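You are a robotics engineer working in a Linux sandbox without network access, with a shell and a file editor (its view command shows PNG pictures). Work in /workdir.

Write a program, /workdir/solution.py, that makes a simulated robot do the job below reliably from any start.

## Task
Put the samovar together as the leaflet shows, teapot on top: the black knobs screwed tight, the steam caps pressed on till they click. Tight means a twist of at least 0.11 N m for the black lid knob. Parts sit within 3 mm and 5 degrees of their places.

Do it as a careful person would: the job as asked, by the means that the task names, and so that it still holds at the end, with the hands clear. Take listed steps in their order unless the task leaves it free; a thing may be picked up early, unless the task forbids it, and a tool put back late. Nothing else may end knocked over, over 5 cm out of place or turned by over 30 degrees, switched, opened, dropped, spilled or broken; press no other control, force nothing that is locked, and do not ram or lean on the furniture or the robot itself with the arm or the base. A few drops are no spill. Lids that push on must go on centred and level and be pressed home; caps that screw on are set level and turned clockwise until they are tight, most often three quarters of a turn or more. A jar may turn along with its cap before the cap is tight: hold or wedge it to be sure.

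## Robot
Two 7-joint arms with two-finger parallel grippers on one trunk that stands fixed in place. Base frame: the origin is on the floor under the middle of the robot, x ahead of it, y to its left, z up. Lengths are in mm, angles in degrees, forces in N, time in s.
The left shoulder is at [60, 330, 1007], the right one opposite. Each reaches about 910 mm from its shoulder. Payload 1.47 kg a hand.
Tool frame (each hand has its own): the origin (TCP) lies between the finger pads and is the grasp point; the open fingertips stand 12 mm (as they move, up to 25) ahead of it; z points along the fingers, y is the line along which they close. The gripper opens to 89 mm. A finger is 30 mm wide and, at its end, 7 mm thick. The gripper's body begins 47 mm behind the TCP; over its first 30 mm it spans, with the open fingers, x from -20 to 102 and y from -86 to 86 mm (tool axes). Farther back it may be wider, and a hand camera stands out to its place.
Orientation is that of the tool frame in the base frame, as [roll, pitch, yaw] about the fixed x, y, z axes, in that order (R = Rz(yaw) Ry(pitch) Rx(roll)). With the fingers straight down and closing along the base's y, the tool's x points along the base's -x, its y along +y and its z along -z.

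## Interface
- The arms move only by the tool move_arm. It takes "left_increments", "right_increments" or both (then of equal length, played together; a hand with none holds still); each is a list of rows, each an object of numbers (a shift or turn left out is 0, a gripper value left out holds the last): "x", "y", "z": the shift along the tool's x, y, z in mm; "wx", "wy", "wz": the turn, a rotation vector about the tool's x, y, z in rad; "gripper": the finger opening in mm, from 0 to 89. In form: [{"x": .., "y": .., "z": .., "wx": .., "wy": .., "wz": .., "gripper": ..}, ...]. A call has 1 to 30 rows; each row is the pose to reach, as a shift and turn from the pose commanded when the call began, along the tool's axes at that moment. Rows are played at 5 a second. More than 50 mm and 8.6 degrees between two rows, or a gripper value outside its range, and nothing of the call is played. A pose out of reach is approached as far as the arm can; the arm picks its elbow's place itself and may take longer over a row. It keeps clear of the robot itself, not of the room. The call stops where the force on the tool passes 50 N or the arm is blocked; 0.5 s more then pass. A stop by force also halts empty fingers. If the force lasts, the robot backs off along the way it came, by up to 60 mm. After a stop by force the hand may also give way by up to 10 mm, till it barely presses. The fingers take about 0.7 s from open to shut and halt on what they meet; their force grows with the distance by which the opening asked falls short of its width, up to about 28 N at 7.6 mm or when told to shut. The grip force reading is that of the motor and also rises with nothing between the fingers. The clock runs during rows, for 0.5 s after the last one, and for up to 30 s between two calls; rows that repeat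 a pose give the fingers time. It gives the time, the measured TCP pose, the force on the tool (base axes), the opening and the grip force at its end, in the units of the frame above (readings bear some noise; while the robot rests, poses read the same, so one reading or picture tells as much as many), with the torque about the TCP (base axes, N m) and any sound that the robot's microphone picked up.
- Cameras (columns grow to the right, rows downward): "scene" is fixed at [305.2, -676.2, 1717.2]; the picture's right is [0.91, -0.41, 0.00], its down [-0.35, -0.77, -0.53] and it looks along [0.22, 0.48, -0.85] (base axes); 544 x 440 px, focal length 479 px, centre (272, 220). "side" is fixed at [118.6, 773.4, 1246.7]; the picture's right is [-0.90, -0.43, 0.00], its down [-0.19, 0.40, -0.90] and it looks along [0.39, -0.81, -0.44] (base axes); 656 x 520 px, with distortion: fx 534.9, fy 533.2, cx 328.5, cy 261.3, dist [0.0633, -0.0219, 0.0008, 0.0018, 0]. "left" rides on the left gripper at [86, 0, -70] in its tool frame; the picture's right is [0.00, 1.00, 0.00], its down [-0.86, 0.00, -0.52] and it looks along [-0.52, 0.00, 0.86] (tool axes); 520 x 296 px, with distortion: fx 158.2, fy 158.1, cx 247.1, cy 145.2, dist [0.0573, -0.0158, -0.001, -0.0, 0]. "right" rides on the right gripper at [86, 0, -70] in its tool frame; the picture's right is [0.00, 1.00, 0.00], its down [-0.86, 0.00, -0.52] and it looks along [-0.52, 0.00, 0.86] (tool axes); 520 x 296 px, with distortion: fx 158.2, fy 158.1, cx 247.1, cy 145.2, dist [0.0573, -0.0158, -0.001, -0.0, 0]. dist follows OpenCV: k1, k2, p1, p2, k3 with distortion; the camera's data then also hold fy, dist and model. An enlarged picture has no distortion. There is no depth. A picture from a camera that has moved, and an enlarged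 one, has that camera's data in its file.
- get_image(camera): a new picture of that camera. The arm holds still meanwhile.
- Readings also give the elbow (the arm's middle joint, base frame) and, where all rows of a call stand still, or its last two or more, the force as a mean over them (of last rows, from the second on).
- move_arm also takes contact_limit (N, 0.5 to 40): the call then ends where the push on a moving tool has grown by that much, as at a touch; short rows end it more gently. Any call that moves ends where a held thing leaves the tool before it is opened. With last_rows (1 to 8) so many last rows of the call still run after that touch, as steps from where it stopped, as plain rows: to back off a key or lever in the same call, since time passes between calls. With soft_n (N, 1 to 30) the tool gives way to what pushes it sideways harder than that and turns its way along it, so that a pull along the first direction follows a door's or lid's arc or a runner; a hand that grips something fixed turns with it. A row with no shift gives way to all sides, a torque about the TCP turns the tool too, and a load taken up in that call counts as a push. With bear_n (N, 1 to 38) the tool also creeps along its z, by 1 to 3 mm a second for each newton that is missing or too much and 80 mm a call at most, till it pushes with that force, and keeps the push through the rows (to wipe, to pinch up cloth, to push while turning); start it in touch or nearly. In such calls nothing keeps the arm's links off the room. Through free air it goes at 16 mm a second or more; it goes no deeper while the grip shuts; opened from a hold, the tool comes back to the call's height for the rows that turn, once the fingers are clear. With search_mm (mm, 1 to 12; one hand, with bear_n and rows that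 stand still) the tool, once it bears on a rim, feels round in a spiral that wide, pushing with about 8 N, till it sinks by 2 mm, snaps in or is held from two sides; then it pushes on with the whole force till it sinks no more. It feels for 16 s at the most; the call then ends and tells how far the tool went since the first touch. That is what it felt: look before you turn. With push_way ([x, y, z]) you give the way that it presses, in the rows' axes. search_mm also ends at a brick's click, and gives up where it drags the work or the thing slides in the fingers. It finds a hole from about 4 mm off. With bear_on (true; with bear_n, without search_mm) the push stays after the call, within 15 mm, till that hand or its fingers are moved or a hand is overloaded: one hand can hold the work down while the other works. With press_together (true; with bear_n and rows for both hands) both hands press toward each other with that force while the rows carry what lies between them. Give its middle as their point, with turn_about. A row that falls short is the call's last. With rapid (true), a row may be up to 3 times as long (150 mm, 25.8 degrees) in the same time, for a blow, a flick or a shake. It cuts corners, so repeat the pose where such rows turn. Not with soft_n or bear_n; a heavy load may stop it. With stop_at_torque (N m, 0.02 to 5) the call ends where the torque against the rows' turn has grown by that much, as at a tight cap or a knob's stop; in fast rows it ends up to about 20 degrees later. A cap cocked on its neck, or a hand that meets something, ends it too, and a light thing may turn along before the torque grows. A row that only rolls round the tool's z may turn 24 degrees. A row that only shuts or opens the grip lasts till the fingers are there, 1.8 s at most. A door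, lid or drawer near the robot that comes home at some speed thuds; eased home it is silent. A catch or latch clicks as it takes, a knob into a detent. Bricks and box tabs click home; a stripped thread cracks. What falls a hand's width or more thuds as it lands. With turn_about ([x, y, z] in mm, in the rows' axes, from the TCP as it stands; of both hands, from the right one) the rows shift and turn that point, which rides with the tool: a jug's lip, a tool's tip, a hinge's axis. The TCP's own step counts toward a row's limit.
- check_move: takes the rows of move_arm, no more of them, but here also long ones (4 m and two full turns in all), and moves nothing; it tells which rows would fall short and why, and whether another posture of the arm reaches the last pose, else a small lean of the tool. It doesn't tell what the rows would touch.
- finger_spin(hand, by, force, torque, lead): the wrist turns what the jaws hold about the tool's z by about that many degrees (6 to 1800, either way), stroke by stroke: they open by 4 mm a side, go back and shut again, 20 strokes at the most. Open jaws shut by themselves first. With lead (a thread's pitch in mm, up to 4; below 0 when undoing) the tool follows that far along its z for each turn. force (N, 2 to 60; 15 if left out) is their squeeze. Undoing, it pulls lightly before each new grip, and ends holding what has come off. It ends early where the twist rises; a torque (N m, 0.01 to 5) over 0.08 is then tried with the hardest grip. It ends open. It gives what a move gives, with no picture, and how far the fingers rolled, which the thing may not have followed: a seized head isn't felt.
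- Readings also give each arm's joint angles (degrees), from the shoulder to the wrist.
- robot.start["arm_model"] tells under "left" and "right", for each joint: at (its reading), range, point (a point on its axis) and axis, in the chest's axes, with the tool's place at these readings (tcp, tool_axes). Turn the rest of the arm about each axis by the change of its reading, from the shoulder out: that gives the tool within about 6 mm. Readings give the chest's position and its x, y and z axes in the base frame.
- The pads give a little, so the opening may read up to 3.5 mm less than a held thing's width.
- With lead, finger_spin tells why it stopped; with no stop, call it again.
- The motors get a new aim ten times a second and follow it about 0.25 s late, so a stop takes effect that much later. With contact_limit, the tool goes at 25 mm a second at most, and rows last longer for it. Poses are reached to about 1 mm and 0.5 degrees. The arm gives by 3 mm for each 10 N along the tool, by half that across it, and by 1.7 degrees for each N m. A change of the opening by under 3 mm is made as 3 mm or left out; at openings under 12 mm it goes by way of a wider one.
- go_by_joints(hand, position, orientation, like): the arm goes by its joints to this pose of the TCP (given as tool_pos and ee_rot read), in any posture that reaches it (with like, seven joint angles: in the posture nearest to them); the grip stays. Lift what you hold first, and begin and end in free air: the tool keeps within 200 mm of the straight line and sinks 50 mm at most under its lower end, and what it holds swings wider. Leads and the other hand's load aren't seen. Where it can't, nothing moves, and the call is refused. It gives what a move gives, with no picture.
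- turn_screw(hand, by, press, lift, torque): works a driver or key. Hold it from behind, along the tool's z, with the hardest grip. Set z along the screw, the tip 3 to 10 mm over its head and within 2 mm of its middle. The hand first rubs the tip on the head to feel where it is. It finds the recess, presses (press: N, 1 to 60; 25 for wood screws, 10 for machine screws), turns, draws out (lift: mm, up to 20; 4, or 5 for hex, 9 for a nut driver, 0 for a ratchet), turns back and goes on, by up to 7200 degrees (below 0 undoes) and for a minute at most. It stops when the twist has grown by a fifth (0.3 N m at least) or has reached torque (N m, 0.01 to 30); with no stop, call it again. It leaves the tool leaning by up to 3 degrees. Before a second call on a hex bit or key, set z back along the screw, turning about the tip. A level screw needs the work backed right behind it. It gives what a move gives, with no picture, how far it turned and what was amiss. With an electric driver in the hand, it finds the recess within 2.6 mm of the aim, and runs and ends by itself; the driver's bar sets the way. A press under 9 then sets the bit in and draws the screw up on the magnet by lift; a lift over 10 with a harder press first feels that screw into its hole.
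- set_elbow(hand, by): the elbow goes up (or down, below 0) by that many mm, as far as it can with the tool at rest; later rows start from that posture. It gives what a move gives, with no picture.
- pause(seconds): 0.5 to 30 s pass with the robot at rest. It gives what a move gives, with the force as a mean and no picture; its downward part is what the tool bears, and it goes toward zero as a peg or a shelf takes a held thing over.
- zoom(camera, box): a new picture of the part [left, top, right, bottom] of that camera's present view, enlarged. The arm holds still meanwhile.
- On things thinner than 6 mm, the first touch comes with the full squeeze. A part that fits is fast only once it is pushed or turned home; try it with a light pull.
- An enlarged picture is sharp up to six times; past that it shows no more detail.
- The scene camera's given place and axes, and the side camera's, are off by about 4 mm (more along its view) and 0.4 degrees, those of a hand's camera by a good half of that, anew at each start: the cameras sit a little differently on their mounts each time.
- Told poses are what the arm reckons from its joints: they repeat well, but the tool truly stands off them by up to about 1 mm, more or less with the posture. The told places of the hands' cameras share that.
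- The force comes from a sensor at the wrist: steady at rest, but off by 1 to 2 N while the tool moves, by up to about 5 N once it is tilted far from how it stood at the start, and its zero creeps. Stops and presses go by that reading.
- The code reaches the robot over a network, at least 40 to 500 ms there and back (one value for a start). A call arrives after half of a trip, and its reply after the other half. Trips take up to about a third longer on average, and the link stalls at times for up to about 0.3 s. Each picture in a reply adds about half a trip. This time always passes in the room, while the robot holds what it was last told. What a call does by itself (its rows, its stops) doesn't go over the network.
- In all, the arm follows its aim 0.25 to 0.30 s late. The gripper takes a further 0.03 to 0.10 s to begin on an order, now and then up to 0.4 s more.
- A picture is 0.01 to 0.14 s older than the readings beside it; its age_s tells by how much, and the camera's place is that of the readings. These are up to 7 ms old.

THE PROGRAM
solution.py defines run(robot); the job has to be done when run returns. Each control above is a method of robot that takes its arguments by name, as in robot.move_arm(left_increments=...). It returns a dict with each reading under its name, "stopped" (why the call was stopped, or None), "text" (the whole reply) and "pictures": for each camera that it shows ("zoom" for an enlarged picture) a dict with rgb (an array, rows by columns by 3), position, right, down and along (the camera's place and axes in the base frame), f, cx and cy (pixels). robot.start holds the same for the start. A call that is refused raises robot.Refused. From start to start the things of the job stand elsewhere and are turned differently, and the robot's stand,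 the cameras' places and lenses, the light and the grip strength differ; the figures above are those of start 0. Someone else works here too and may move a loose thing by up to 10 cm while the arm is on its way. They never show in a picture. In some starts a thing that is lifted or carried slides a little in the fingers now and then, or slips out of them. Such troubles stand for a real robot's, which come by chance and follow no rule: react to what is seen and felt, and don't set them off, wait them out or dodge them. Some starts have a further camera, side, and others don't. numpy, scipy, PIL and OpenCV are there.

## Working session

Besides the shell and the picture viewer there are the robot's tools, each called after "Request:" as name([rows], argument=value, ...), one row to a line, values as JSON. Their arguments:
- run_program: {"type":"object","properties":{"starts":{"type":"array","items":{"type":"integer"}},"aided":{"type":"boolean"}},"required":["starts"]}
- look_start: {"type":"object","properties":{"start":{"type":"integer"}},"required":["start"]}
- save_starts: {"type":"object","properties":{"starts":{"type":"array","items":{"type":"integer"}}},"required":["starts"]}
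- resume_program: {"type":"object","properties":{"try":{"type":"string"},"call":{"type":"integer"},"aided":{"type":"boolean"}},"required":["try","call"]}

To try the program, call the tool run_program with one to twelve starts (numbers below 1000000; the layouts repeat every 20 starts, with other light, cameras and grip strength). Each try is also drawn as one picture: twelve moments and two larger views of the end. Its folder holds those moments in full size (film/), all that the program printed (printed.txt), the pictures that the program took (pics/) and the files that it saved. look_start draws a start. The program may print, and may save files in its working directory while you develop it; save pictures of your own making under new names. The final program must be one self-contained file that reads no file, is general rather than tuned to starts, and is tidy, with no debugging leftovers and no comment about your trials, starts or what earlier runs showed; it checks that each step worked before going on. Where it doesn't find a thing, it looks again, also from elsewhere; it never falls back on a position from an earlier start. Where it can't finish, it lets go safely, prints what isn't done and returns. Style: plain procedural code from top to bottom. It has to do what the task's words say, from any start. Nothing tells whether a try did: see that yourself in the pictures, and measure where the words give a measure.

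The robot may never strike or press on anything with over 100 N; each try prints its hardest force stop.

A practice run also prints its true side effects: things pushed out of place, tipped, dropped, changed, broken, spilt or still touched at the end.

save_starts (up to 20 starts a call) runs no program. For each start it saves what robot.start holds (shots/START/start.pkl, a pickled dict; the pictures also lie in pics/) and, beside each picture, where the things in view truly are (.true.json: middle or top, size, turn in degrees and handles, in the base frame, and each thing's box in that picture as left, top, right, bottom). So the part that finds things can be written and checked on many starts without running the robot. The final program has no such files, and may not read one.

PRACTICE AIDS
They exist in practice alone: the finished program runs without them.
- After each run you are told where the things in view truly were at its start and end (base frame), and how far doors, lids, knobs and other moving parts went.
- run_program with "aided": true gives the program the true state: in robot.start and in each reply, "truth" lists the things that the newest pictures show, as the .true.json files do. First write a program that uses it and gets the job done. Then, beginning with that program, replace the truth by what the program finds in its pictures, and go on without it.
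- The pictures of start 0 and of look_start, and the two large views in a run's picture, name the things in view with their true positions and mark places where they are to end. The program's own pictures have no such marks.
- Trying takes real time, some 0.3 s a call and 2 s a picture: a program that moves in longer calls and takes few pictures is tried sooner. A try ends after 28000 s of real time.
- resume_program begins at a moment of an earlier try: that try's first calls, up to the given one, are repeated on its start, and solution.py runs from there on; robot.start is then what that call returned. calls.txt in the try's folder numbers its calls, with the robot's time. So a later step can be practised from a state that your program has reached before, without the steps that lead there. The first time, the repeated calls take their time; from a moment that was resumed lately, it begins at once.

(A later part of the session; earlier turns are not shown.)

Request:
run_program(starts=[0,1,2,3,5,6,7,8], aided=true)

```text
start 0: the program ran to its end; ended at 68 s after 28 calls; force stops 0; side effects: none; picture: runs/016_start0/film.png
truly, at the start (base frame, mm): ash pan middle [677.0, -276.0, 749.0], turned 72.0 degrees; samovar tap plug middle [504.0, 86.0, 769.0], turned 126.0 degrees; copper fire tube middle [814.0, 159.0, 812.0], turned 115.0 degrees; charcoal basket middle [776.0, 19.0, 796.0], turned -9.0 degrees; brass samovar lid middle [647.0, 170.0, 755.0], turned -104.0 degrees; brass teapot crown middle [586.0, 333.0, 765.0], turned -65.0 degrees; green teapot middle [503.0, -442.0, 771.0], turned -6.0 degrees; tea strainer middle [537.0, -336.0, 762.0], turned -159.0 degrees; green teapot lid middle [562.0, -548.0, 755.0],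 turned 47.0 degrees; black lid knob middle [423.0, -130.0, 753.0], turned -43.0 degrees; black lid knob middle [478.0, 157.0, 753.0], turned -10.0 degrees; copper steam cap middle [456.0, 403.0, 748.0], turned 154.0 degrees; copper steam cap middle [460.0, 338.0, 748.0], turned -59.0 degrees; brass samovar boiler middle [608.0, -60.0, 827.0], turned -90.0 degrees
truly, at the end (base frame, mm): ash pan middle [677.0, -276.0, 749.0], turned 72.0 degrees; samovar tap plug middle [504.0, 86.0, 769.0], turned 126.0 degrees; copper fire tube middle [814.0, 159.0, 812.0], turned 115.0 degrees; charcoal basket middle [776.0, 19.0, 796.0], turned -9.0 degrees; brass samovar lid middle [647.0, 170.0, 755.0], turned -104.0 degrees; brass teapot crown middle [586.0, 333.0, 765.0], turned -65.0 degrees; green teapot middle [503.0, -442.0, 771.0], turned -6.0 degrees; tea strainer middle [537.0, -336.0, 762.0], turned -159.0 degrees; green teapot lid middle [562.0, -548.0, 755.0], turned 47.0 degrees; black lid knob middle [423.0, -130.0, 753.0], turned -43.0 degrees; black lid knob middle [478.0, 157.0, 753.0], turned -10.0 degrees; copper steam cap middle [456.0, 403.0, 748.0], turned 154.0 degrees; copper steam cap middle [460.0, 338.0, 748.0], turned -59.0 degrees; brass samovar boiler middle [608.0, -60.0, 827.0], turned -90.0 degrees
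['pan', 'plug', 'tube', 'basket', 'lid', 'crown', 'teapot', 'strainer', 'teapot lid', 'knob', 'knob', 'cap', 'cap', 'boiler', 'leaflet', 'ring']
  fit_mount 6 views share 0.78 [ 2.56 -0.19  2.    0.13 -0.16 -0.11] [645.0 -59.6 740.5 | az -0.1 lean 0.0]
calibrated right [-0.88  2.56  1.81  0.2   0.13 -0.01] [645.0 -59.6 740.5 | az -0.1 lean 0.0]
  fit_mount 3 views share 0.79 [ 0.19 -2.35 -3.1   0.04  0.04 -0.05] [645.3 -59.0 739.4 | az 0.1 lean 0.0]
Traceback (most recent call last):
  File "solution.py", line 1390, in run
    m=cell.arms[h].mount; calibrate(cell.arms[h]); print('calibrated',h,difference(m,cell.arms[h].mount),desc(cell.boiler.pose))
                          ~~~~~~~~~^^^^^^^^^^^^^^
  File "solution.py", line 757, in calibrate
    raise Trouble(f"the {arm.hand} camera did not get a good look at the boiler")
<run_path>.Trouble: the left camera did not get a good look at the boiler

start 1: the program ran to its end; ended at 15 s after 5 calls; force stops 0; side effects: none; picture: runs/016_start1/film.png
truly, at the start (base frame, mm): ash pan middle [585.0, -435.0, 749.0], turned 107.0 degrees; samovar tap plug middle [666.0, -87.0, 769.0], turned 86.0 degrees; copper fire tube middle [708.0, 126.0, 812.0], turned -171.0 degrees; charcoal basket middle [453.0, 340.0, 796.0], turned 76.0 degrees; brass samovar lid middle [467.0, 156.0, 755.0], turned 74.0 degrees; brass teapot crown middle [648.0, 386.0, 765.0], turned -127.0 degrees; green teapot middle [466.0, -313.0, 771.0], turned -102.0 degrees; tea strainer middle [361.0, -502.0, 762.0], turned 40.0 degrees; green teapot lid middle [327.0, -327.0, 755.0], turned -152.0 degrees; black lid knob middle [397.0, -201.0, 753.0], turned 180.0 degrees; black lid knob middle [368.0, 24.0, 753.0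], turned -179.0 degrees; copper steam cap middle [343.0, 209.0, 748.0], turned -80.0 degrees; copper steam cap middle [380.0, 291.0, 748.0], turned 68.0 degrees; brass samovar boiler middle [508.0, -60.0, 827.0], turned -90.0 degrees; samovar leaflet middle [744.0, -390.0, 873.0], turned -90.0 degrees
truly, at the end (base frame, mm): ash pan middle [585.0, -435.0, 749.0], turned 107.0 degrees; samovar tap plug middle [666.0, -87.0, 769.0], turned 86.0 degrees; copper fire tube middle [708.0, 126.0, 812.0], turned -171.0 degrees; charcoal basket middle [453.0, 340.0, 796.0], turned 76.0 degrees; brass samovar lid middle [467.0, 156.0, 755.0], turned 74.0 degrees; brass teapot crown middle [648.0, 386.0, 765.0], turned -127.0 degrees; green teapot middle [466.0, -313.0, 771.0], turned -102.0 degrees; tea strainer middle [361.0, -502.0, 762.0], turned 40.0 degrees; green teapot lid middle [327.0, -327.0, 755.0], turned -152.0 degrees; black lid knob middle [397.0, -201.0, 753.0], turned 180.0 degrees; black lid knob middle [368.0, 24.0, 753.0], turned -179.0 degrees; copper steam cap middle [343.0, 209.0, 748.0], turned -80.0 degrees; copper steam cap middle [380.0, 291.0, 748.0], turned 68.0 degrees; brass samovar boiler middle [508.0, -60.0, 827.0], turned -90.0 degrees; samovar leaflet middle [744.0, -390.0, 873.0], turned -90.0 degrees
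['pan', 'plug', 'tube', 'basket', 'lid', 'crown', 'teapot', 'strainer', 'teapot lid', 'knob', 'knob', 'cap', 'cap', 'boiler', 'leaflet', 'ring']
    #4 t14 move_arm right n20 {} p[455.2, -281.7, 1042.6] F[-0.4, 0.1, -0.2] T[-0.02, -0.03, 0.0] o88.7 g0.1  {'right hand out of reach, approached as far as the arm can': 'row 9 (row 9: joint 7 at its end (1 is at the shoulder); short by 5.0 mm and 8.0 degrees)'}
Traceback (most recent call last):
  File "solution.py", line 1390, in run
    m=cell.arms[h].mount; calibrate(cell.arms[h]); print('calibrated',h,difference(m,cell.arms[h].mount),desc(cell.boiler.pose))
                          ~~~~~~~~~^^^^^^^^^^^^^^
  File "solution.py", line 753, in calibrate
    travel(arm, poses[0], WIDEST)
    ~~~~~~^^^^^^^^^^^^^^^^^^^^^^^
  File "solution.py", line 697, in travel
    glide(arm, *best, opening=opening)
    ~~~~~^^^^^^^^^^^^^^^^^^^^^^^^^^^^^
  File "solution.py", line 534, in glide
    reply = play(arm, [*corners, corners[-1]], **options)
  File "solution.py", line 520, in play
    reply = note(cell.robot.move_arm(**{arm.hand + "_increments": rows}, **options))
                 ~~~~~~~~~~~~~~~~~~~^^^^^^^^^^^^^^^^^^^^^^^^^^^^^^^^^^^^^^^^^^^^^^^
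  File "solution.py", line 1340, in g
    r=f(**kw); DEV.calls+=1; DEV.last=r
Refused: row 1 steps farther than a row can; nothing moved

start 2: the program ran to its end; ended at 471 s after 221 calls; force stops 0; side effects: sv lid is still touched; sv knob0 is still touched; picture: runs/016_start2/film.png
truly, at the start (base frame, mm): ash pan middle [510.0, -173.0, 749.0], turned -81.0 degrees; samovar tap plug middle [444.0, -397.0, 769.0], turned -26.0 degrees; copper fire tube middle [313.0, 331.0, 812.0], turned -76.0 degrees; charcoal basket middle [681.0, 127.0, 796.0], turned 132.0 degrees; brass samovar lid middle [507.0, 252.0, 755.0], turned 17.0 degrees; brass teapot crown middle [488.0, 516.0, 765.0], turned -90.0 degrees; green teapot middle [337.0, -267.0, 771.0], turned 0.0 degrees; tea strainer middle [500.0, -328.0, 762.0], turned -82.0 degrees; green teapot lid middle [282.0, -32.0, 755.0], turned -87.0 degrees; black lid knob middle [283.0, 188.0, 753.0], turned -175.0 degrees; black lid knob middle [356.0, 434.0, 753.0], turned 7.0 degrees; copper steam cap middle [395.0, 234.0, 748.0], turned 43.0 degrees; copper steam cap middle [664.0, 315.0, 748.0], turned 50.0 degrees; brass samovar boiler middle [458.0, 40.0, 827.0], turned -90.0 degrees; samovar leaflet middle [694.0, -290.0, 873.0], turned -90.0 degrees
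truly, at the end (base frame, mm): ash pan middle [499.0, 24.0, 791.0], turned -87.0 degrees; samovar tap plug middle [387.0, 79.0, 856.0], turned 93.0 degrees; copper fire tube middle [494.0, 100.0, 891.0], turned -55.0 degrees; charcoal basket middle [494.0, 111.0, 917.0], turned -148.0 degrees; brass samovar lid middle [493.0, 114.0, 929.0], turned -82.0 degrees; brass teapot crown middle [488.0, 516.0, 765.0], turned -90.0 degrees; green teapot middle [337.0, -267.0, 771.0], turned 0.0 degrees; tea strainer middle [440.0, -387.0, 762.0], turned -82.0 degrees; green teapot lid middle [282.0, -32.0, 755.0], turned -87.0 degrees; black lid knob middle [499.0, 73.0, 955.0], turned 77.0 degrees; black lid knob middle [356.0, 434.0, 753.0], turned 7.0 degrees; copper steam cap middle [395.0, 234.0, 748.0], turned 43.0 degrees; copper steam cap middle [664.0, 315.0, 748.0], turned 50.0 degrees; brass samovar boiler middle [458.0, 77.0, 840.0], turned -87.0 degrees; samovar leaflet middle [694.0, -290.0, 873.0], turned -90.0 degrees
m right n1 {} p[276.1, 187.6, 776.3] F[0.16, 0.23, 0.1] T[-0.04, 0.03, 0.0] o22.7 g27.7  
  fit30 #153 check_hold knob share 0.85 d[-0.19 -0.12 -0.2  -0.24 -0.02  0.  ] -> [283.3 188.9 769.9 | az -175.0 lean 0.1]
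  fit31 #157 sight knob share 0.77 d[ 0.   -0.1   0.78  0.    0.    0.14] -> [496.2 40.0 923.2 | az 0.1 lean 0.0]
  fit32 #158 check_hold knob share 0.83 d[ 0.02 -0.31  0.22  0.06 -0.06 -0.  ] -> [496.4 -8.4 944.2 | az -89.8 lean 0.1]
    #160 t335 move_arm right n3 {'contact_limit': 4} p[496.3, -14.6, 959.1] F[-0.2, 0.1, 0.8] T[-0.01, 0.06, -0.02] o22.7 g28.2 stopped in row 3 (right hand): touch 
   shortfall 3.9 (0, 0) 4
    #213 t460 move_arm right n11 {'stop_at_torque': 0.05} p[493.3, -14.1, 956.2] F[1.4, 0.6, 1.3] T[-0.07, 0.06, -0.12] o22.7 g27.9 stopped in row 11 (right hand): the torque grew by the amount asked 
   turned 1061 angle -22 44 -36 [493.3 -14.1 956.2] [1.4 0.6 1.3] [-0.07  0.06 -0.12] 0.0
   turned 1064 angle -25 44 -36 [493.2 -13.8 956.2] [0.2 0.9 0.5] [-0.1   0.    0.01] 0.0
   turned 1067 angle -27 44 -36 [492.8 -13.7 956.3] [-1.5  1.   0.1] [-0.03  0.04  0.14] 0.0
   turned 1069 angle -30 44 -36 [492.9 -13.9 956.4] [-3.6 -0.3  1. ] [-0.07  0.05  0.17] 0.0
    #217 t465 move_arm right n1 {} p[493.0, -14.0, 956.4] F[0.04, 0.41, -0.07] T[-0.05, 0.06, 0.0] o29.7 g0.1  
  fit33 #218 sight knob share 0.81 d[-0.11 -0.21  0.67  0.    0.   -0.3 ] -> [496.1 39.8 923.1 | az -0.3 lean 0.0]
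    #219 t466 move_arm right n1 {} p[492.9, -14.0, 956.3] F[0.13, 0.27, 0.19] T[-0.04, 0.04, 0.0] o22.7 g28.3  
Traceback (most recent call last):
  File "solution.py", line 1405, in run
    if move.goal is goal: mount_part(move); show_truth(task.name,'lid'); break
                          ~~~~~~~~~~^^^^^^
  File "solution.py", line 1246, in mount_part
    square_lid(arm, goal)
    ~~~~~~~~~~^^^^^^^^^^^
  File "solution.py", line 1180, in square_lid
    play(arm, [back @ arm.aim] * 3)
    ~~~~^^^^^^^^^^^^^^^^^^^^^^^^^^^
  File "solution.py", line 520, in play
    reply = note(cell.robot.move_arm(**{arm.hand + "_increments": rows}, **options))
                 ~~~~~~~~~~~~~~~~~~~^^^^^^^^^^^^^^^^^^^^^^^^^^^^^^^^^^^^^^^^^^^^^^^
  File "solution.py", line 1340, in g
    r=f(**kw); DEV.calls+=1; DEV.last=r
Refused: row 1 steps farther than a row can; nothing moved

start 3: the program ran to its end; ended at 207 s after 101 calls; force stops 0; side effects: sv tube is still touched; picture: runs/016_start3/film.png
truly, at the start (base frame, mm): ash pan middle [480.0, -336.0, 749.0], turned 170.0 degrees; samovar tap plug middle [502.0, -451.0, 769.0], turned 29.0 degrees; copper fire tube middle [525.0, 389.0, 812.0], turned -17.0 degrees; charcoal basket middle [669.0, 134.0, 796.0], turned 70.0 degrees; brass samovar lid middle [356.0, 197.0, 755.0], turned -88.0 degrees; brass teapot crown middle [621.0, 290.0, 765.0], turned 11.0 degrees; green teapot middle [306.0, -420.0, 771.0], turned 40.0 degrees; tea strainer middle [441.0, -520.0, 762.0], turned -7.0 degrees; green teapot lid middle [299.0, -101.0, 755.0], turned -2.0 degrees; black lid knob middle [664.0, 64.0, 753.0], turned -133.0 degrees; black lid knob middle [573.0, 194.0, 753.0], turned 113.0 degrees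; copper steam cap middle [601.0, 365.0, 748.0], turned -99.0 degrees; copper steam cap middle [272.0, 35.0, 748.0], turned 14.0 degrees; brass samovar boiler middle [458.0, -60.0, 827.0], turned -90.0 degrees; samovar leaflet middle [694.0, -390.0, 873.0], turned -90.0 degrees
truly, at the end (base frame, mm): ash pan middle [495.0, -94.0, 762.0], turned -90.0 degrees; samovar tap plug middle [387.0, -59.0, 845.0], turned -90.0 degrees; copper fire tube middle [500.0, -50.0, 1053.0], turned 0.0 degrees; charcoal basket middle [669.0, 134.0, 796.0], turned 70.0 degrees; brass samovar lid middle [356.0, 197.0, 755.0], turned -88.0 degrees; brass teapot crown middle [621.0, 290.0, 765.0], turned 11.0 degrees; green teapot middle [306.0, -420.0, 771.0], turned 40.0 degrees; tea strainer middle [441.0, -520.0, 762.0], turned -7.0 degrees; green teapot lid middle [299.0, -101.0, 755.0], turned -2.0 degrees; black lid knob middle [664.0, 64.0, 753.0], turned -133.0 degrees; black lid knob middle [573.0, 194.0, 753.0], turned 113.0 degrees; copper steam cap middle [601.0, 365.0, 748.0], turned -99.0 degrees; copper steam cap middle [272.0, 35.0, 748.0], turned 14.0 degrees; brass samovar boiler middle [458.0, -59.0, 827.0], turned -90.0 degrees
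0.5] T[0.07, -0.03, -0.09] o16.6 g27.8 stopped in row 12 (right hand): touch 
   shortfall -0.4 (0, 0) 4
    #84 t174 move_arm right n1 {} p[494.9, -158.7, 782.2] F[-0.37, -0.27, -0.16] T[0.06, -0.04, -0.07] o24.0 g0.1  
  fit13 #86 inspect pan share 0.82 d[ 0.21 -0.   -1.09 -0.22  0.12  0.29] -> [494.6 -94.1 752.9 | az -89.5 lean 0.2]
     truth pan [495.0, -94.0, 762.0] yaw -90.0 tilt 0 [753.0, 772.0]
     truth lid [356.0, 197.0, 755.0] yaw -88.0 tilt 0 [740.0, 770.0]
  == state 1 at call 86
STEP 2 tube left [524.0 389.3 879.5 | az -17.0 lean 8.0] [493.2 -59.7 949.9 | az 0.2 lean 8.0] real 170
  fit14 #91 locate tube share 0.83 d[-0.47  0.3   0.13  0.    0.    0.  ] -> [524.5 389.3 740.1 | az -17.0 lean 0.0]
    #93 t195 move_arm left n2 {'contact_limit': 3} p[523.4, 389.9, 879.5] F[-0.1, 0.3, 0.3] T[-0.04, -0.01, 0.01] o60.2 g0.0  
    #94 t196 move_arm left n1 {} p[523.4, 389.8, 879.5] F[-0.14, 0.16, 0.33] T[-0.04, 0.0, 0.0] o44.2 g27.5  
  fit15 #96 check_hold tube share 0.73 d[ 0.03  0.04 -0.08  0.04  0.03 -0.03] -> [524.2 389.4 770.3 | az -17.0 lean 0.1]
    #98 t205 move_arm left n7 {} p[498.5, -50.0, 1120.3] F[0.0, 0.0, -1.5] T[-0.01, 0.0, 0.0] o44.2 g28.3  {'left hand out of reach, approached as far as the arm can': 'row 4 (row 4: joint 1 at its end (1 is at the shoulder); short by 10.0 mm and 0.0 degrees)'}
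TROUBLE the left hand did not arrive: it fell short
  == state 2t0 at call 98
    #99 t207 pause left n0 {'seconds': 1} p[498.3, -50.1, 1120.2] F[-0.11, 0.05, -1.43] T[-0.02, -0.02, 0.01] o44.2 g27.7  
     truth tube [500.0, -50.0, 1053.0] yaw 0.0 tilt 0 [981.0, 1126.0]
     truth tube [500.0, -50.0, 1053.0] yaw 0.0 tilt 0 [981.0, 1126.0]
SKIP tube the left hand did not arrive: it fell short
Traceback (most recent call last):
  File "solution.py", line 1405, in run
    if move.goal is goal: mount_part(move); show_truth(task.name,'lid'); break
                          ~~~~~~~~~~^^^^^^
  File "solution.py", line 1241, in mount_part
    seat = slide_home(arm, goal, move.end)
  File "solution.py", line 1081, in slide_home
    travel(arm, peeking(goal, tool(goal.entry + 15)))
    ~~~~~~^^^^^^^^^^^^^^^^^^^^^^^^^^^^^^^^^^^^^^^^^^^
  File "solution.py", line 697, in travel
    glide(arm, *best, opening=opening)
    ~~~~~^^^^^^^^^^^^^^^^^^^^^^^^^^^^^
  File "solution.py", line 538, in glide
    raise Trouble(f"the {arm.hand} hand did not arrive: {reply['stopped'] or 'it fell short'}")
<run_path>.Trouble: the left hand did not arrive: it fell short

start 5: the program ran to its end; ended at 184 s after 83 calls; force stops 0; side effects: sv drawer is still touched; picture: runs/016_start5/film.png
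truly, at the start (base frame, mm): ash pan middle [559.0, -261.0, 749.0], turned -96.0 degrees; samovar tap plug middle [356.0, 137.0, 769.0], turned 40.0 degrees; copper fire tube middle [546.0, 332.0, 812.0], turned -97.0 degrees; charcoal basket middle [350.0, 330.0, 796.0], turned -82.0 degrees; brass samovar lid middle [507.0, 204.0, 755.0], turned -115.0 degrees; brass teapot crown middle [524.0, 500.0, 765.0], turned -177.0 degrees; green teapot middle [411.0, -322.0, 771.0], turned -87.0 degrees; tea strainer middle [541.0, -391.0, 762.0], turned -65.0 degrees; green teapot lid middle [320.0, -284.0, 755.0], turned 0.0 degrees; black lid knob middle [362.0, -66.0, 753.0], turned -2.0 degrees; black lid knob middle [426.0, 410.0, 753.0], turned -79.0 degrees; copper steam cap middle [313.0, 278.0, 748.0], turned 54.0 degrees; copper steam cap middle [304.0, 385.0, 748.0], turned 11.0 degrees; brass samovar boiler middle [508.0, -10.0, 827.0], turned -90.0 degrees
truly, at the end (base frame, mm): ash pan middle [326.0, 140.0, 779.0], turned -90.0 degrees; samovar tap plug middle [437.0, -10.0, 845.0], turned 90.0 degrees; copper fire tube middle [546.0, 332.0, 812.0], turned -97.0 degrees; charcoal basket middle [350.0, 330.0, 796.0], turned -82.0 degrees; brass samovar lid middle [507.0, 204.0, 755.0], turned -115.0 degrees; brass teapot crown middle [524.0, 500.0, 765.0], turned -177.0 degrees; green teapot middle [411.0, -322.0, 771.0], turned -87.0 degrees; tea strainer middle [541.0, -391.0, 762.0], turned -65.0 degrees; green teapot lid middle [320.0, -284.0, 755.0], turned 0.0 degrees; black lid knob middle [362.0, -66.0, 753.0], turned -2.0 degrees; black lid knob middle [426.0, 410.0, 753.0], turned -79.0 degrees; copper steam cap middle [313.0, 278.0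, 748.0], turned 54.0 degrees; copper steam cap middle [304.0, 385.0, 748.0], turned 11.0 degrees; brass samovar boiler middle [508.0, -10.0, 827.0], turned -90.0 degrees
0.0] [325.3 149.6 766.0 | az 90.0 lean 0.0] real 123
  fit6 #61 locate pan share 0.83 d[0.67 0.59 0.2  0.   0.   0.01] -> [559.7 -260.4 740.2 | az -96.0 lean 0.0]
    #63 t150 move_arm right n2 {'contact_limit': 3} p[560.2, -252.2, 765.9] F[-0.2, -0.2, 0.6] T[0.03, -0.04, 0.01] o66.3 g0.1  
    #64 t152 move_arm right n1 {} p[560.7, -252.6, 766.3] F[-0.06, -0.32, 0.57] T[0.03, -0.01, 0.0] o50.7 g25.5  
  fit7 #66 check_hold pan share 0.73 d[ 0.02 -0.2  -0.01 -0.14 -0.07  0.06] -> [559.2 -260.4 770.2 | az -95.9 lean 0.1]
  fit8 #69 check_hold pan share 0.77 d[ 0.01  0.03  0.04  0.01 -0.09 -0.02] -> [325.7 141.1 762.0 | az -90.0 lean 0.3]
    #71 t166 move_arm right n3 {'contact_limit': 2} p[325.8, 149.3, 766.2] F[-0.1, -0.8, 0.8] T[0.05, -0.04, 0.01] o50.7 g24.6 stopped in row 3 (right hand): touch 
    #72 t167 move_arm right n1 {} p[325.8, 149.3, 766.2] F[0.0, -0.42, 0.4] T[0.03, 0.01, 0.02] o58.1 g0.1  
STEP 1 pan right [325.7 76.5 767.5 | az 90.0 lean 62.0] [545.3 -109.2 780.7 | az 90.0 lean 62.0] real 154
  fit9 #75 locate pan share 0.87 d[ 0.06 -0.23  0.13  0.    0.   -0.08] -> [325.7 141.1 739.8 | az -90.0 lean 0.0]
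    #77 t176 move_arm right n2 {'contact_limit': 3} p[326.0, 76.5, 767.2] F[-0.3, -0.6, 0.6] T[-0.06, -0.01, -0.05] o32.0 g0.0  
    #78 t177 move_arm right n1 {} p[325.8, 76.5, 767.3] F[-0.63, -0.68, 0.38] T[-0.05, -0.02, -0.09] o16.7 g24.7  
  fit10 #80 check_hold pan share 0.86 d[ 0.21 -0.62  0.15 -0.53 -0.06 -0.22] -> [326.2 140.1 770.2 | az -90.4 lean 0.7]
TROUBLE there is no free way for the right hand
  == state 1t1 at call 80
    #81 t183 pause right n0 {'seconds': 1} p[325.7, 76.2, 797.5] F[-0.56, -0.55, -0.64] T[-0.03, 0.01, -0.05] o16.7 g24.3  
     truth pan [326.0, 140.0, 779.0] yaw -90.0 tilt 0 [770.0, 789.0]
     truth pan [326.0, 140.0, 779.0] yaw -90.0 tilt 0 [770.0, 789.0]
SKIP pan there is no free way for the right hand
Traceback (most recent call last):
  File "solution.py", line 1405, in run
    if move.goal is goal: mount_part(move); show_truth(task.name,'lid'); break
                          ~~~~~~~~~~^^^^^^
  File "solution.py", line 1241, in mount_part
    seat = slide_home(arm, goal, move.end)
  File "solution.py", line 1081, in slide_home
    travel(arm, peeking(goal, tool(goal.entry + 15)))
    ~~~~~~^^^^^^^^^^^^^^^^^^^^^^^^^^^^^^^^^^^^^^^^^^^
  File "solution.py", line 696, in travel
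    raise Trouble(f"there is no free way for the {arm.hand} hand")
<run_path>.Trouble: there is no free way for the right hand

start 6: the program ran to its end; ended at 924 s after 565 calls; force stops 0; side effects: sv knob0 is still touched; sv tube is still touched; picture: runs/016_start6/film.png
truly, at the start (base frame, mm): ash pan middle [580.0, -233.0, 749.0], turned -89.0 degrees; samovar tap plug middle [508.0, -128.0, 769.0], turned 96.0 degrees; copper fire tube middle [653.0, 217.0, 812.0], turned 113.0 degrees; charcoal basket middle [467.0, 344.0, 796.0], turned 100.0 degrees; brass samovar lid middle [490.0, 224.0, 755.0], turned 1.0 degrees; brass teapot crown middle [591.0, 374.0, 765.0], turned -38.0 degrees; green teapot middle [448.0, -283.0, 771.0], turned 120.0 degrees; tea strainer middle [519.0, -426.0, 762.0], turned 135.0 degrees; green teapot lid middle [347.0, 123.0, 755.0], turned -109.0 degrees; black lid knob middle [378.0, 505.0, 753.0], turned 90.0 degrees; black lid knob middle [471.0, 419.0, 753.0], turned 72.0 degrees; copper steam cap middle [430.0, 455.0, 748.0], turned -94.0 degrees; copper steam cap middle [564.0, 506.0, 748.0], turned -102.0 degrees; brass samovar boiler middle [508.0, 40.0, 827.0], turned -90.0 degrees
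truly, at the end (base frame, mm): ash pan middle [568.0, 57.0, 762.0], turned -121.0 degrees; samovar tap plug middle [493.0, 143.0, 845.0], turned -122.0 degrees; copper fire tube middle [585.0, 87.0, 883.0], turned -31.0 degrees; charcoal basket middle [585.0, 86.0, 911.0], turned -30.0 degrees; brass samovar lid middle [586.0, 88.0, 923.0], turned -145.0 degrees; brass teapot crown middle [591.0, 374.0, 765.0], turned -38.0 degrees; green teapot middle [448.0, -283.0, 771.0], turned 120.0 degrees; tea strainer middle [519.0, -426.0, 762.0], turned 135.0 degrees; green teapot lid middle [347.0, 123.0, 755.0], turned -109.0 degrees; black lid knob middle [547.0, 60.0, 933.0], turned -145.0 degrees; black lid knob middle [471.0, 419.0, 753.0], turned 72.0 degrees; copper steam cap middle [430.0, 455.0, 748.0], turned -94.0 degrees; copper steam cap middle [564.0, 506.0, 748.0], turned -102.0 degrees; brass samovar boiler middle [554.0, 106.0, 827.0], turned -121.0 degrees; samovar leaflet middle [743.0, -287.0, 873.0], turned -89.0 degrees
] 0.0
   turned 1049 angle -4 44 -44 [544.6 -15.7 954.8] [-1.1  0.5  0. ] [-0.12 -0.07  0.01] 0.0
   turned 1052 angle -6 44 -44 [545.2 -15.6 954.6] [-0.8  1.  -0.4] [-0.09 -0.06  0.02] 0.0
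   turned 1055 angle -10 44 -44 [544.2 -15.7 954.5] [-2.1  1.1 -0.4] [-0.04 -0.12  0.03] 0.0
   turned 1058 angle -13 44 -44 [544.  -15.5 954.7] [-1.4  1.  -0.5] [-0.13 -0.04  0.02] 0.0
   turned 1061 angle -15 44 -44 [543.7 -15.4 954.5] [-1.8  0.4 -0.5] [ 0.   -0.11  0.06] 0.0
   turned 1064 angle -19 44 -44 [543.5 -15.  954.6] [-1.4  1.4 -0.3] [-0.1   0.    0.09] 0.0
   turned 1066 angle -21 44 -44 [543.3 -15.4 954.5] [-2.5  2.4 -0.1] [-0.01 -0.08  0.12] 0.0
   turned 1070 angle -24 44 -44 [542.2 -15.2 954.7] [-1.7  1.8 -0.4] [-0.04 -0.05  0.09] 0.0
   turned 1072 angle -27 44 -44 [541.4 -14.7 954.9] [-2.6  2.2 -0.4] [-0.07  0.    0.15] 0.0
   turned 1075 angle -30 44 -44 [541.3 -14.7 954.7] [-4.5  2.8 -0.3] [-0.01 -0.01  0.2 ] 0.0
    #561 t917 move_arm left n1 {} p[541.3, -14.8, 954.8] F[-1.03, 0.65, -0.41] T[-0.07, -0.11, -0.01] o30.4 g0.0  
  fit36 #562 sight knob share 0.61 d[-0.07  0.99 -0.4   0.    0.   -0.25] -> [545.7 40.8 922.0 | az -0.3 lean 0.0]
    #563 t919 move_arm left n1 {} p[541.3, -14.8, 954.7] F[-0.81, 0.45, -0.22] T[-0.07, -0.12, -0.04] o22.9 g27.9  
    #564 t924 move_arm left n20 {} p[546.1, 59.8, 955.6] F[-5.1, -3.1, 0.4] T[-0.18, -0.2, 0.01] o22.3 g28.2  {'left hand out of reach, approached as far as the arm can': 'row 17 (row 17: joint 7 at its end (1 is at the shoulder); short by 4.0 mm and 7.0 degrees)'}
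Traceback (most recent call last):
  File "solution.py", line 1405, in run
    if move.goal is goal: mount_part(move); show_truth(task.name,'lid'); break
                          ~~~~~~~~~~^^^^^^
  File "solution.py", line 1246, in mount_part
    square_lid(arm, goal)
    ~~~~~~~~~~^^^^^^^^^^^
  File "solution.py", line 1180, in square_lid
    play(arm, [back @ arm.aim] * 3)
    ~~~~^^^^^^^^^^^^^^^^^^^^^^^^^^^
  File "solution.py", line 520, in play
    reply = note(cell.robot.move_arm(**{arm.hand + "_increments": rows}, **options))
                 ~~~~~~~~~~~~~~~~~~~^^^^^^^^^^^^^^^^^^^^^^^^^^^^^^^^^^^^^^^^^^^^^^^
  File "solution.py", line 1340, in g
    r=f(**kw); DEV.calls+=1; DEV.last=r
Refused: row 1 steps farther than a row can; nothing moved

start 7: the program ran to its end; ended at 262 s after 139 calls; force stops 0; side effects: none; picture: runs/016_start7/film.png
truly, at the start (base frame, mm): ash pan middle [421.0, -353.0, 749.0], turned 92.0 degrees; samovar tap plug middle [345.0, -197.0, 769.0], turned 115.0 degrees; copper fire tube middle [629.0, 64.0, 812.0], turned -144.0 degrees; charcoal basket middle [522.0, 168.0, 796.0], turned 101.0 degrees; brass samovar lid middle [276.0, 212.0, 755.0], turned 158.0 degrees; brass teapot crown middle [396.0, 379.0, 765.0], turned -37.0 degrees; green teapot middle [303.0, -376.0, 771.0], turned 94.0 degrees; tea strainer middle [239.0, -235.0, 762.0], turned 58.0 degrees; green teapot lid middle [476.0, -174.0, 755.0], turned 87.0 degrees; black lid knob middle [401.0, 149.0, 753.0], turned 145.0 degrees; black lid knob middle [219.0, -43.0, 753.0], turned 101.0 degrees; copper steam cap middle [212.0, 357.0, 748.0], turned -174.0 degrees; copper steam cap middle [306.0, 325.0, 748.0], turned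 111.0 degrees; brass samovar boiler middle [408.0, -10.0, 827.0], turned -90.0 degrees; samovar leaflet middle [639.0, -339.0, 873.0], turned -91.0 degrees
truly, at the end (base frame, mm): ash pan middle [446.0, -43.0, 762.0], turned -89.0 degrees; samovar tap plug middle [337.0, -9.0, 845.0], turned 92.0 degrees; copper fire tube middle [674.0, 9.0, 762.0], turned -106.0 degrees; charcoal basket middle [522.0, 168.0, 796.0], turned 101.0 degrees; brass samovar lid middle [276.0, 212.0, 755.0], turned 158.0 degrees; brass teapot crown middle [396.0, 379.0, 765.0], turned -37.0 degrees; green teapot middle [303.0, -376.0, 771.0], turned 94.0 degrees; tea strainer middle [239.0, -235.0, 762.0], turned 58.0 degrees; green teapot lid middle [356.0, -214.0, 755.0], turned -48.0 degrees; black lid knob middle [401.0, 149.0, 753.0], turned 145.0 degrees; black lid knob middle [219.0, -43.0, 753.0], turned 101.0 degrees; copper steam cap middle [212.0, 357.0, 748.0], turned -174.0 degrees; copper steam cap middle [306.0, 325.0, 748.0], turned 111.0 degrees; brass samovar boiler middle [408.0, -8.0, 827.0], turned -89.0 degrees
an share 0.75 d[ 0.84 -0.4  -0.91 -0.52  0.   -0.2 ] -> [446.3 -43.8 752.4 | az -89.9 lean 0.5]
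     truth pan [446.0, -43.0, 762.0] yaw -89.0 tilt 0 [753.0, 772.0]
     truth lid [276.0, 212.0, 755.0] yaw 158.0 tilt 0 [740.0, 770.0]
  == state 1 at call 122
STEP 2 tube left [629.0 64.0 877.7 | az -144.0 lean 0.0] [445.3 -9.0 948.0 | az 0.3 lean 0.0] real 232
  fit22 #128 locate tube share 0.69 d[ 0.76 -0.17 -0.03  0.    0.    0.  ] -> [629.8 63.8 740.0 | az -144.0 lean 0.0]
    #130 t251 move_arm left n2 {'contact_limit': 3} p[629.7, 63.7, 878.1] F[0.1, 0.4, -0.3] T[-0.06, 0.02, -0.01] o59.7 g0.1  
    #131 t253 move_arm left n1 {} p[629.7, 63.6, 878.0] F[0.16, 0.04, -0.21] T[-0.03, 0.04, -0.01] o44.1 g28.2  
  fit23 #133 check_hold tube share 0.73 d[ 0.43 -0.38 -0.96 -0.54  0.1   0.01] -> [630.2 63.1 769.3 | az -144.0 lean 0.5]
    #134 t259 move_arm left n20 {} p[566.6, 29.9, 1120.6] F[0.0, 0.1, 0.3] T[-0.02, 0.0, 0.0] o0.0 g20.5 stopped in row 15 (left hand): the held thing left the tool {'heard': 'thud'}
TROUBLE the left hand did not arrive: stopped in row 15 (left hand): the held thing left the tool; the commanded pose is now the measured one
  == state 2t0 at call 134
    #135 t260 pause left n0 {'seconds': 1} p[566.6, 29.8, 1120.1] F[0.1, 0.04, -0.11] T[0.0, -0.01, -0.01] o0.0 g20.8  
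     truth tube [674.0, 9.0, 762.0] yaw -106.0 tilt 90 [738.0, 786.0]
     truth tube [674.0, 9.0, 762.0] yaw -106.0 tilt 90 [738.0, 786.0]
  refound [674.0 9.0 738.0 | az -106.0 lean 0.0]
SKIP tube the left hand did not arrive: stopped in row 15 (left hand): the held thing left the tool; the commanded pose is now the measured one
Traceback (most recent call last):
  File "solution.py", line 1405, in run
    if move.goal is goal: mount_part(move); show_truth(task.name,'lid'); break
                          ~~~~~~~~~~^^^^^^
  File "solution.py", line 1241, in mount_part
    seat = slide_home(arm, goal, move.end)
  File "solution.py", line 1081, in slide_home
    travel(arm, peeking(goal, tool(goal.entry + 15)))
    ~~~~~~^^^^^^^^^^^^^^^^^^^^^^^^^^^^^^^^^^^^^^^^^^^
  File "solution.py", line 697, in travel
    glide(arm, *best, opening=opening)
    ~~~~~^^^^^^^^^^^^^^^^^^^^^^^^^^^^^
  File "solution.py", line 538, in glide
    raise Trouble(f"the {arm.hand} hand did not arrive: {reply['stopped'] or 'it fell short'}")
<run_path>.Trouble: the left hand did not arrive: stopped in row 15 (left hand): the held thing left the tool; the commanded pose is now the measured one

start 8: the program ran to its end; ended at 1655 s after 994 calls; force stops 0; side effects: none; picture: runs/016_start8/film.png
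truly, at the start (base frame, mm): ash pan middle [571.0, -236.0, 749.0], turned -87.0 degrees; samovar tap plug middle [307.0, -52.0, 769.0], turned 48.0 degrees; copper fire tube middle [528.0, 425.0, 812.0], turned -60.0 degrees; charcoal basket middle [766.0, 243.0, 796.0], turned -88.0 degrees; brass samovar lid middle [466.0, 198.0, 755.0], turned 153.0 degrees; brass teapot crown middle [412.0, 416.0, 765.0], turned -125.0 degrees; green teapot middle [409.0, -371.0, 771.0], turned 8.0 degrees; tea strainer middle [561.0, -369.0, 762.0], turned -24.0 degrees; green teapot lid middle [417.0, -177.0, 755.0], turned -80.0 degrees; black lid knob middle [427.0, -286.0, 753.0], turned -85.0 degrees; black lid knob middle [621.0, 251.0, 753.0], turned 123.0 degrees; copper steam cap middle [348.0, 312.0, 748.0], turned 26.0 degrees; copper steam cap middle [302.0, 337.0, 748.0], turned -34.0 degrees; brass samovar boiler middle [508.0, -10.0, 827.0], turned -90.0 degrees
truly, at the end (base frame, mm): ash pan middle [545.0, -44.0, 762.0], turned -90.0 degrees; samovar tap plug middle [437.0, -10.0, 845.0], turned -90.0 degrees; copper fire tube middle [546.0, -9.0, 882.0], turned -59.0 degrees; charcoal basket middle [546.0, -10.0, 911.0], turned -74.0 degrees; brass samovar lid middle [546.0, -9.0, 923.0], turned -89.0 degrees; brass teapot crown middle [546.0, -9.0, 963.0], turned -14.0 degrees; green teapot middle [546.0, -9.0, 1005.0], turned -90.0 degrees; tea strainer middle [545.0, -10.0, 1025.0], turned -136.0 degrees; green teapot lid middle [545.0, -10.0, 1055.0], turned 30.0 degrees; black lid knob middle [545.0, 39.0, 933.0], turned 102.0 degrees; black lid knob middle [546.0, -57.0, 933.0], turned 177.0 degrees; copper steam cap middle [594.0, -8.0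, 927.0], turned -14.0 degrees; copper steam cap middle [498.0, -9.0, 927.0], turned -166.0 degrees
 -0.44, 0.56] T[0.04, 0.01, 0.0] o52.8 g22.7  
  fit68 #963 check_hold strainer share 0.83 d[-0.16  0.08  0.43  0.04 -0.01 -0.02] -> [441.8 -88.7 770.0 | az -144.0 lean 0.0]
  fit69 #966 sight strainer share 0.74 d[-0.06 -0.08  0.06  0.    0.    0.  ] -> [546.0 -8.4 1028.3 | az 0.0 lean 0.0]
  fit70 #967 check_hold strainer share 0.93 d[ 0.07 -0.08 -0.11 -0.12  0.02  0.1 ] -> [546.4 -8.3 1050.9 | az -164.8 lean 0.2]
    #969 t1604 move_arm left n6 {'contact_limit': 4} p[543.5, -9.5, 1063.2] F[0.0, -0.2, 0.8] T[0.04, -0.03, 0.01] o52.8 g22.7 stopped in row 6 (left hand): touch 
   shortfall 0.9 (0, 0) 4
    #970 t1605 move_arm left n1 {} p[543.5, -9.5, 1063.2] F[0.12, -0.29, 0.48] T[0.04, -0.01, 0.0] o60.0 g0.1  
  fit71 #972 inspect strainer share 0.90 d[-0.03 -0.38  0.64  0.01 -0.05 -0.  ] -> [545.9 -8.8 1002.9 | az -165.1 lean 0.1]
     truth lid [546.0, -9.0, 923.0] yaw -89.0 tilt 0 [908.0, 938.0]
     truth strainer [546.0, -9.0, 1025.0] yaw -136.0 tilt 0 [1003.0, 1047.0]
  == state 11 at call 972
STEP 12 teapot lid right [416.5 -174.2 781.9 | az -80.0 lean 8.0] [543.5 -10.2 1081.2 | az 29.9 lean 8.0] real 2340
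  fit72 #977 locate teapot lid share 0.88 d[-0.3   0.02  0.12  0.    0.    0.  ] -> [416.7 -177.0 740.1 | az -80.0 lean 0.0]
    #979 t1629 move_arm right n2 {'contact_limit': 3} p[416.1, -174.5, 782.0] F[0.4, 0.5, -0.7] T[-0.1, 0.03, 0.02] o32.4 g0.1  
    #980 t1631 move_arm right n1 {} p[416.2, -174.6, 782.0] F[0.38, 0.51, -0.63] T[-0.1, 0.02, 0.02] o16.0 g22.9  
  fit73 #982 check_hold teapot lid share 0.87 d[-0.09 -0.44  0.1  -0.1   0.03  0.04] -> [416.2 -176.5 770.3 | az -80.0 lean 0.1]
  fit74 #985 sight teapot lid share 0.60 d[-0.54 -1.35  0.25  0.    0.    0.  ] -> [545.4 -10.1 1037.5 | az 0.0 lean 0.0]
  fit75 #986 check_hold teapot lid share 0.84 d[ 0.03  0.01 -0.01 -0.01 -0.02  0.02] -> [546.1 -8.9 1061.3 | az 29.9 lean 0.0]
    #988 t1643 move_arm right n2 {'contact_limit': 4} p[542.6, -11.1, 1082.0] F[0.3, 0.4, 0.0] T[-0.07, 0.0, 0.03] o16.0 g22.7 stopped in row 2 (right hand): touch 
   shortfall 0.7 (0, 0) 4
    #989 t1644 move_arm right n1 {} p[542.6, -11.1, 1082.0] F[0.3, 0.38, -0.39] T[-0.07, 0.01, 0.02] o22.8 g0.0  
  fit76 #991 inspect teapot lid share 0.82 d[ 0.25  0.53  1.45  0.22 -0.29  0.  ] -> [545.6 -9.6 1041.0 | az 29.9 lean 0.4]
     truth lid [546.0, -9.0, 923.0] yaw -89.0 tilt 0 [908.0, 938.0]
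     truth teapot lid [545.0, -10.0, 1055.0] yaw 30.0 tilt 0 [1040.0, 1070.0]
  == state 12 at call 991
ALL DONE real 2379
```

```bash
cd /workdir; for d in runs/016_*; do echo $d $(stat -c %y $d/solution.py $d/printed.txt | cut -c12-19); grep -h "TROUBLE\|SKIP\|ALL DONE\|Error\|Trouble:\|heard" $d/printed.txt | cut -c1-220; done
```

```text
runs/016_start0 15:14:21 15:15:20
<run_path>.Trouble: the left camera did not get a good look at the boiler
runs/016_start1 15:14:19 15:14:30
runs/016_start2 15:13:34 15:23:46
runs/016_start3 15:14:17 15:17:38
TROUBLE the left hand did not arrive: it fell short
SKIP tube the left hand did not arrive: it fell short
<run_path>.Trouble: the left hand did not arrive: it fell short
runs/016_start5 15:13:46 15:16:39
TROUBLE there is no free way for the right hand
SKIP pan there is no free way for the right hand
<run_path>.Trouble: there is no free way for the right hand
runs/016_start6 15:13:46 15:39:17
runs/016_start7 15:13:42 15:18:00
TROUBLE the right hand did not arrive: stopped in row 2 (right hand): the held thing left the tool; the commanded pose is now the measured one
    #134 t259 move_arm left n20 {} p[566.6, 29.9, 1120.6] F[0.0, 0.1, 0.3] T[-0.02, 0.0, 0.0] o0.0 g20.5 stopped in row 15 (left hand): the held thing left the tool {'heard': 'thud'}
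TROUBLE the left hand did not arrive: stopped in row 15 (left hand): the held thing left the tool; the commanded pose is now the measured one
SKIP tube the left hand did not arrive: stopped in row 15 (left hand): the held thing left the tool; the commanded pose is now the measured one
<run_path>.Trouble: the left hand did not arrive: stopped in row 15 (left hand): the held thing left the tool; the commanded pose is now the measured one
runs/016_start8 15:14:21 15:54:02
    #883 t1415 move_arm right n8 {'contact_limit': 24} p[592.5, -8.0, 950.9] F[-6.5, -4.6, 13.0] T[-0.18, 0.14, 0.02] o16.0 g22.9  {'heard': 'snap'}
   heard snap
    #909 t1466 move_arm right n8 {'contact_limit': 24} p[495.2, -8.4, 947.5] F[-4.3, -4.1, 13.8] T[-0.19, 0.15, -0.01] o16.0 g22.8  {'heard': 'snap'}
   heard snap
ALL DONE real 2379
```

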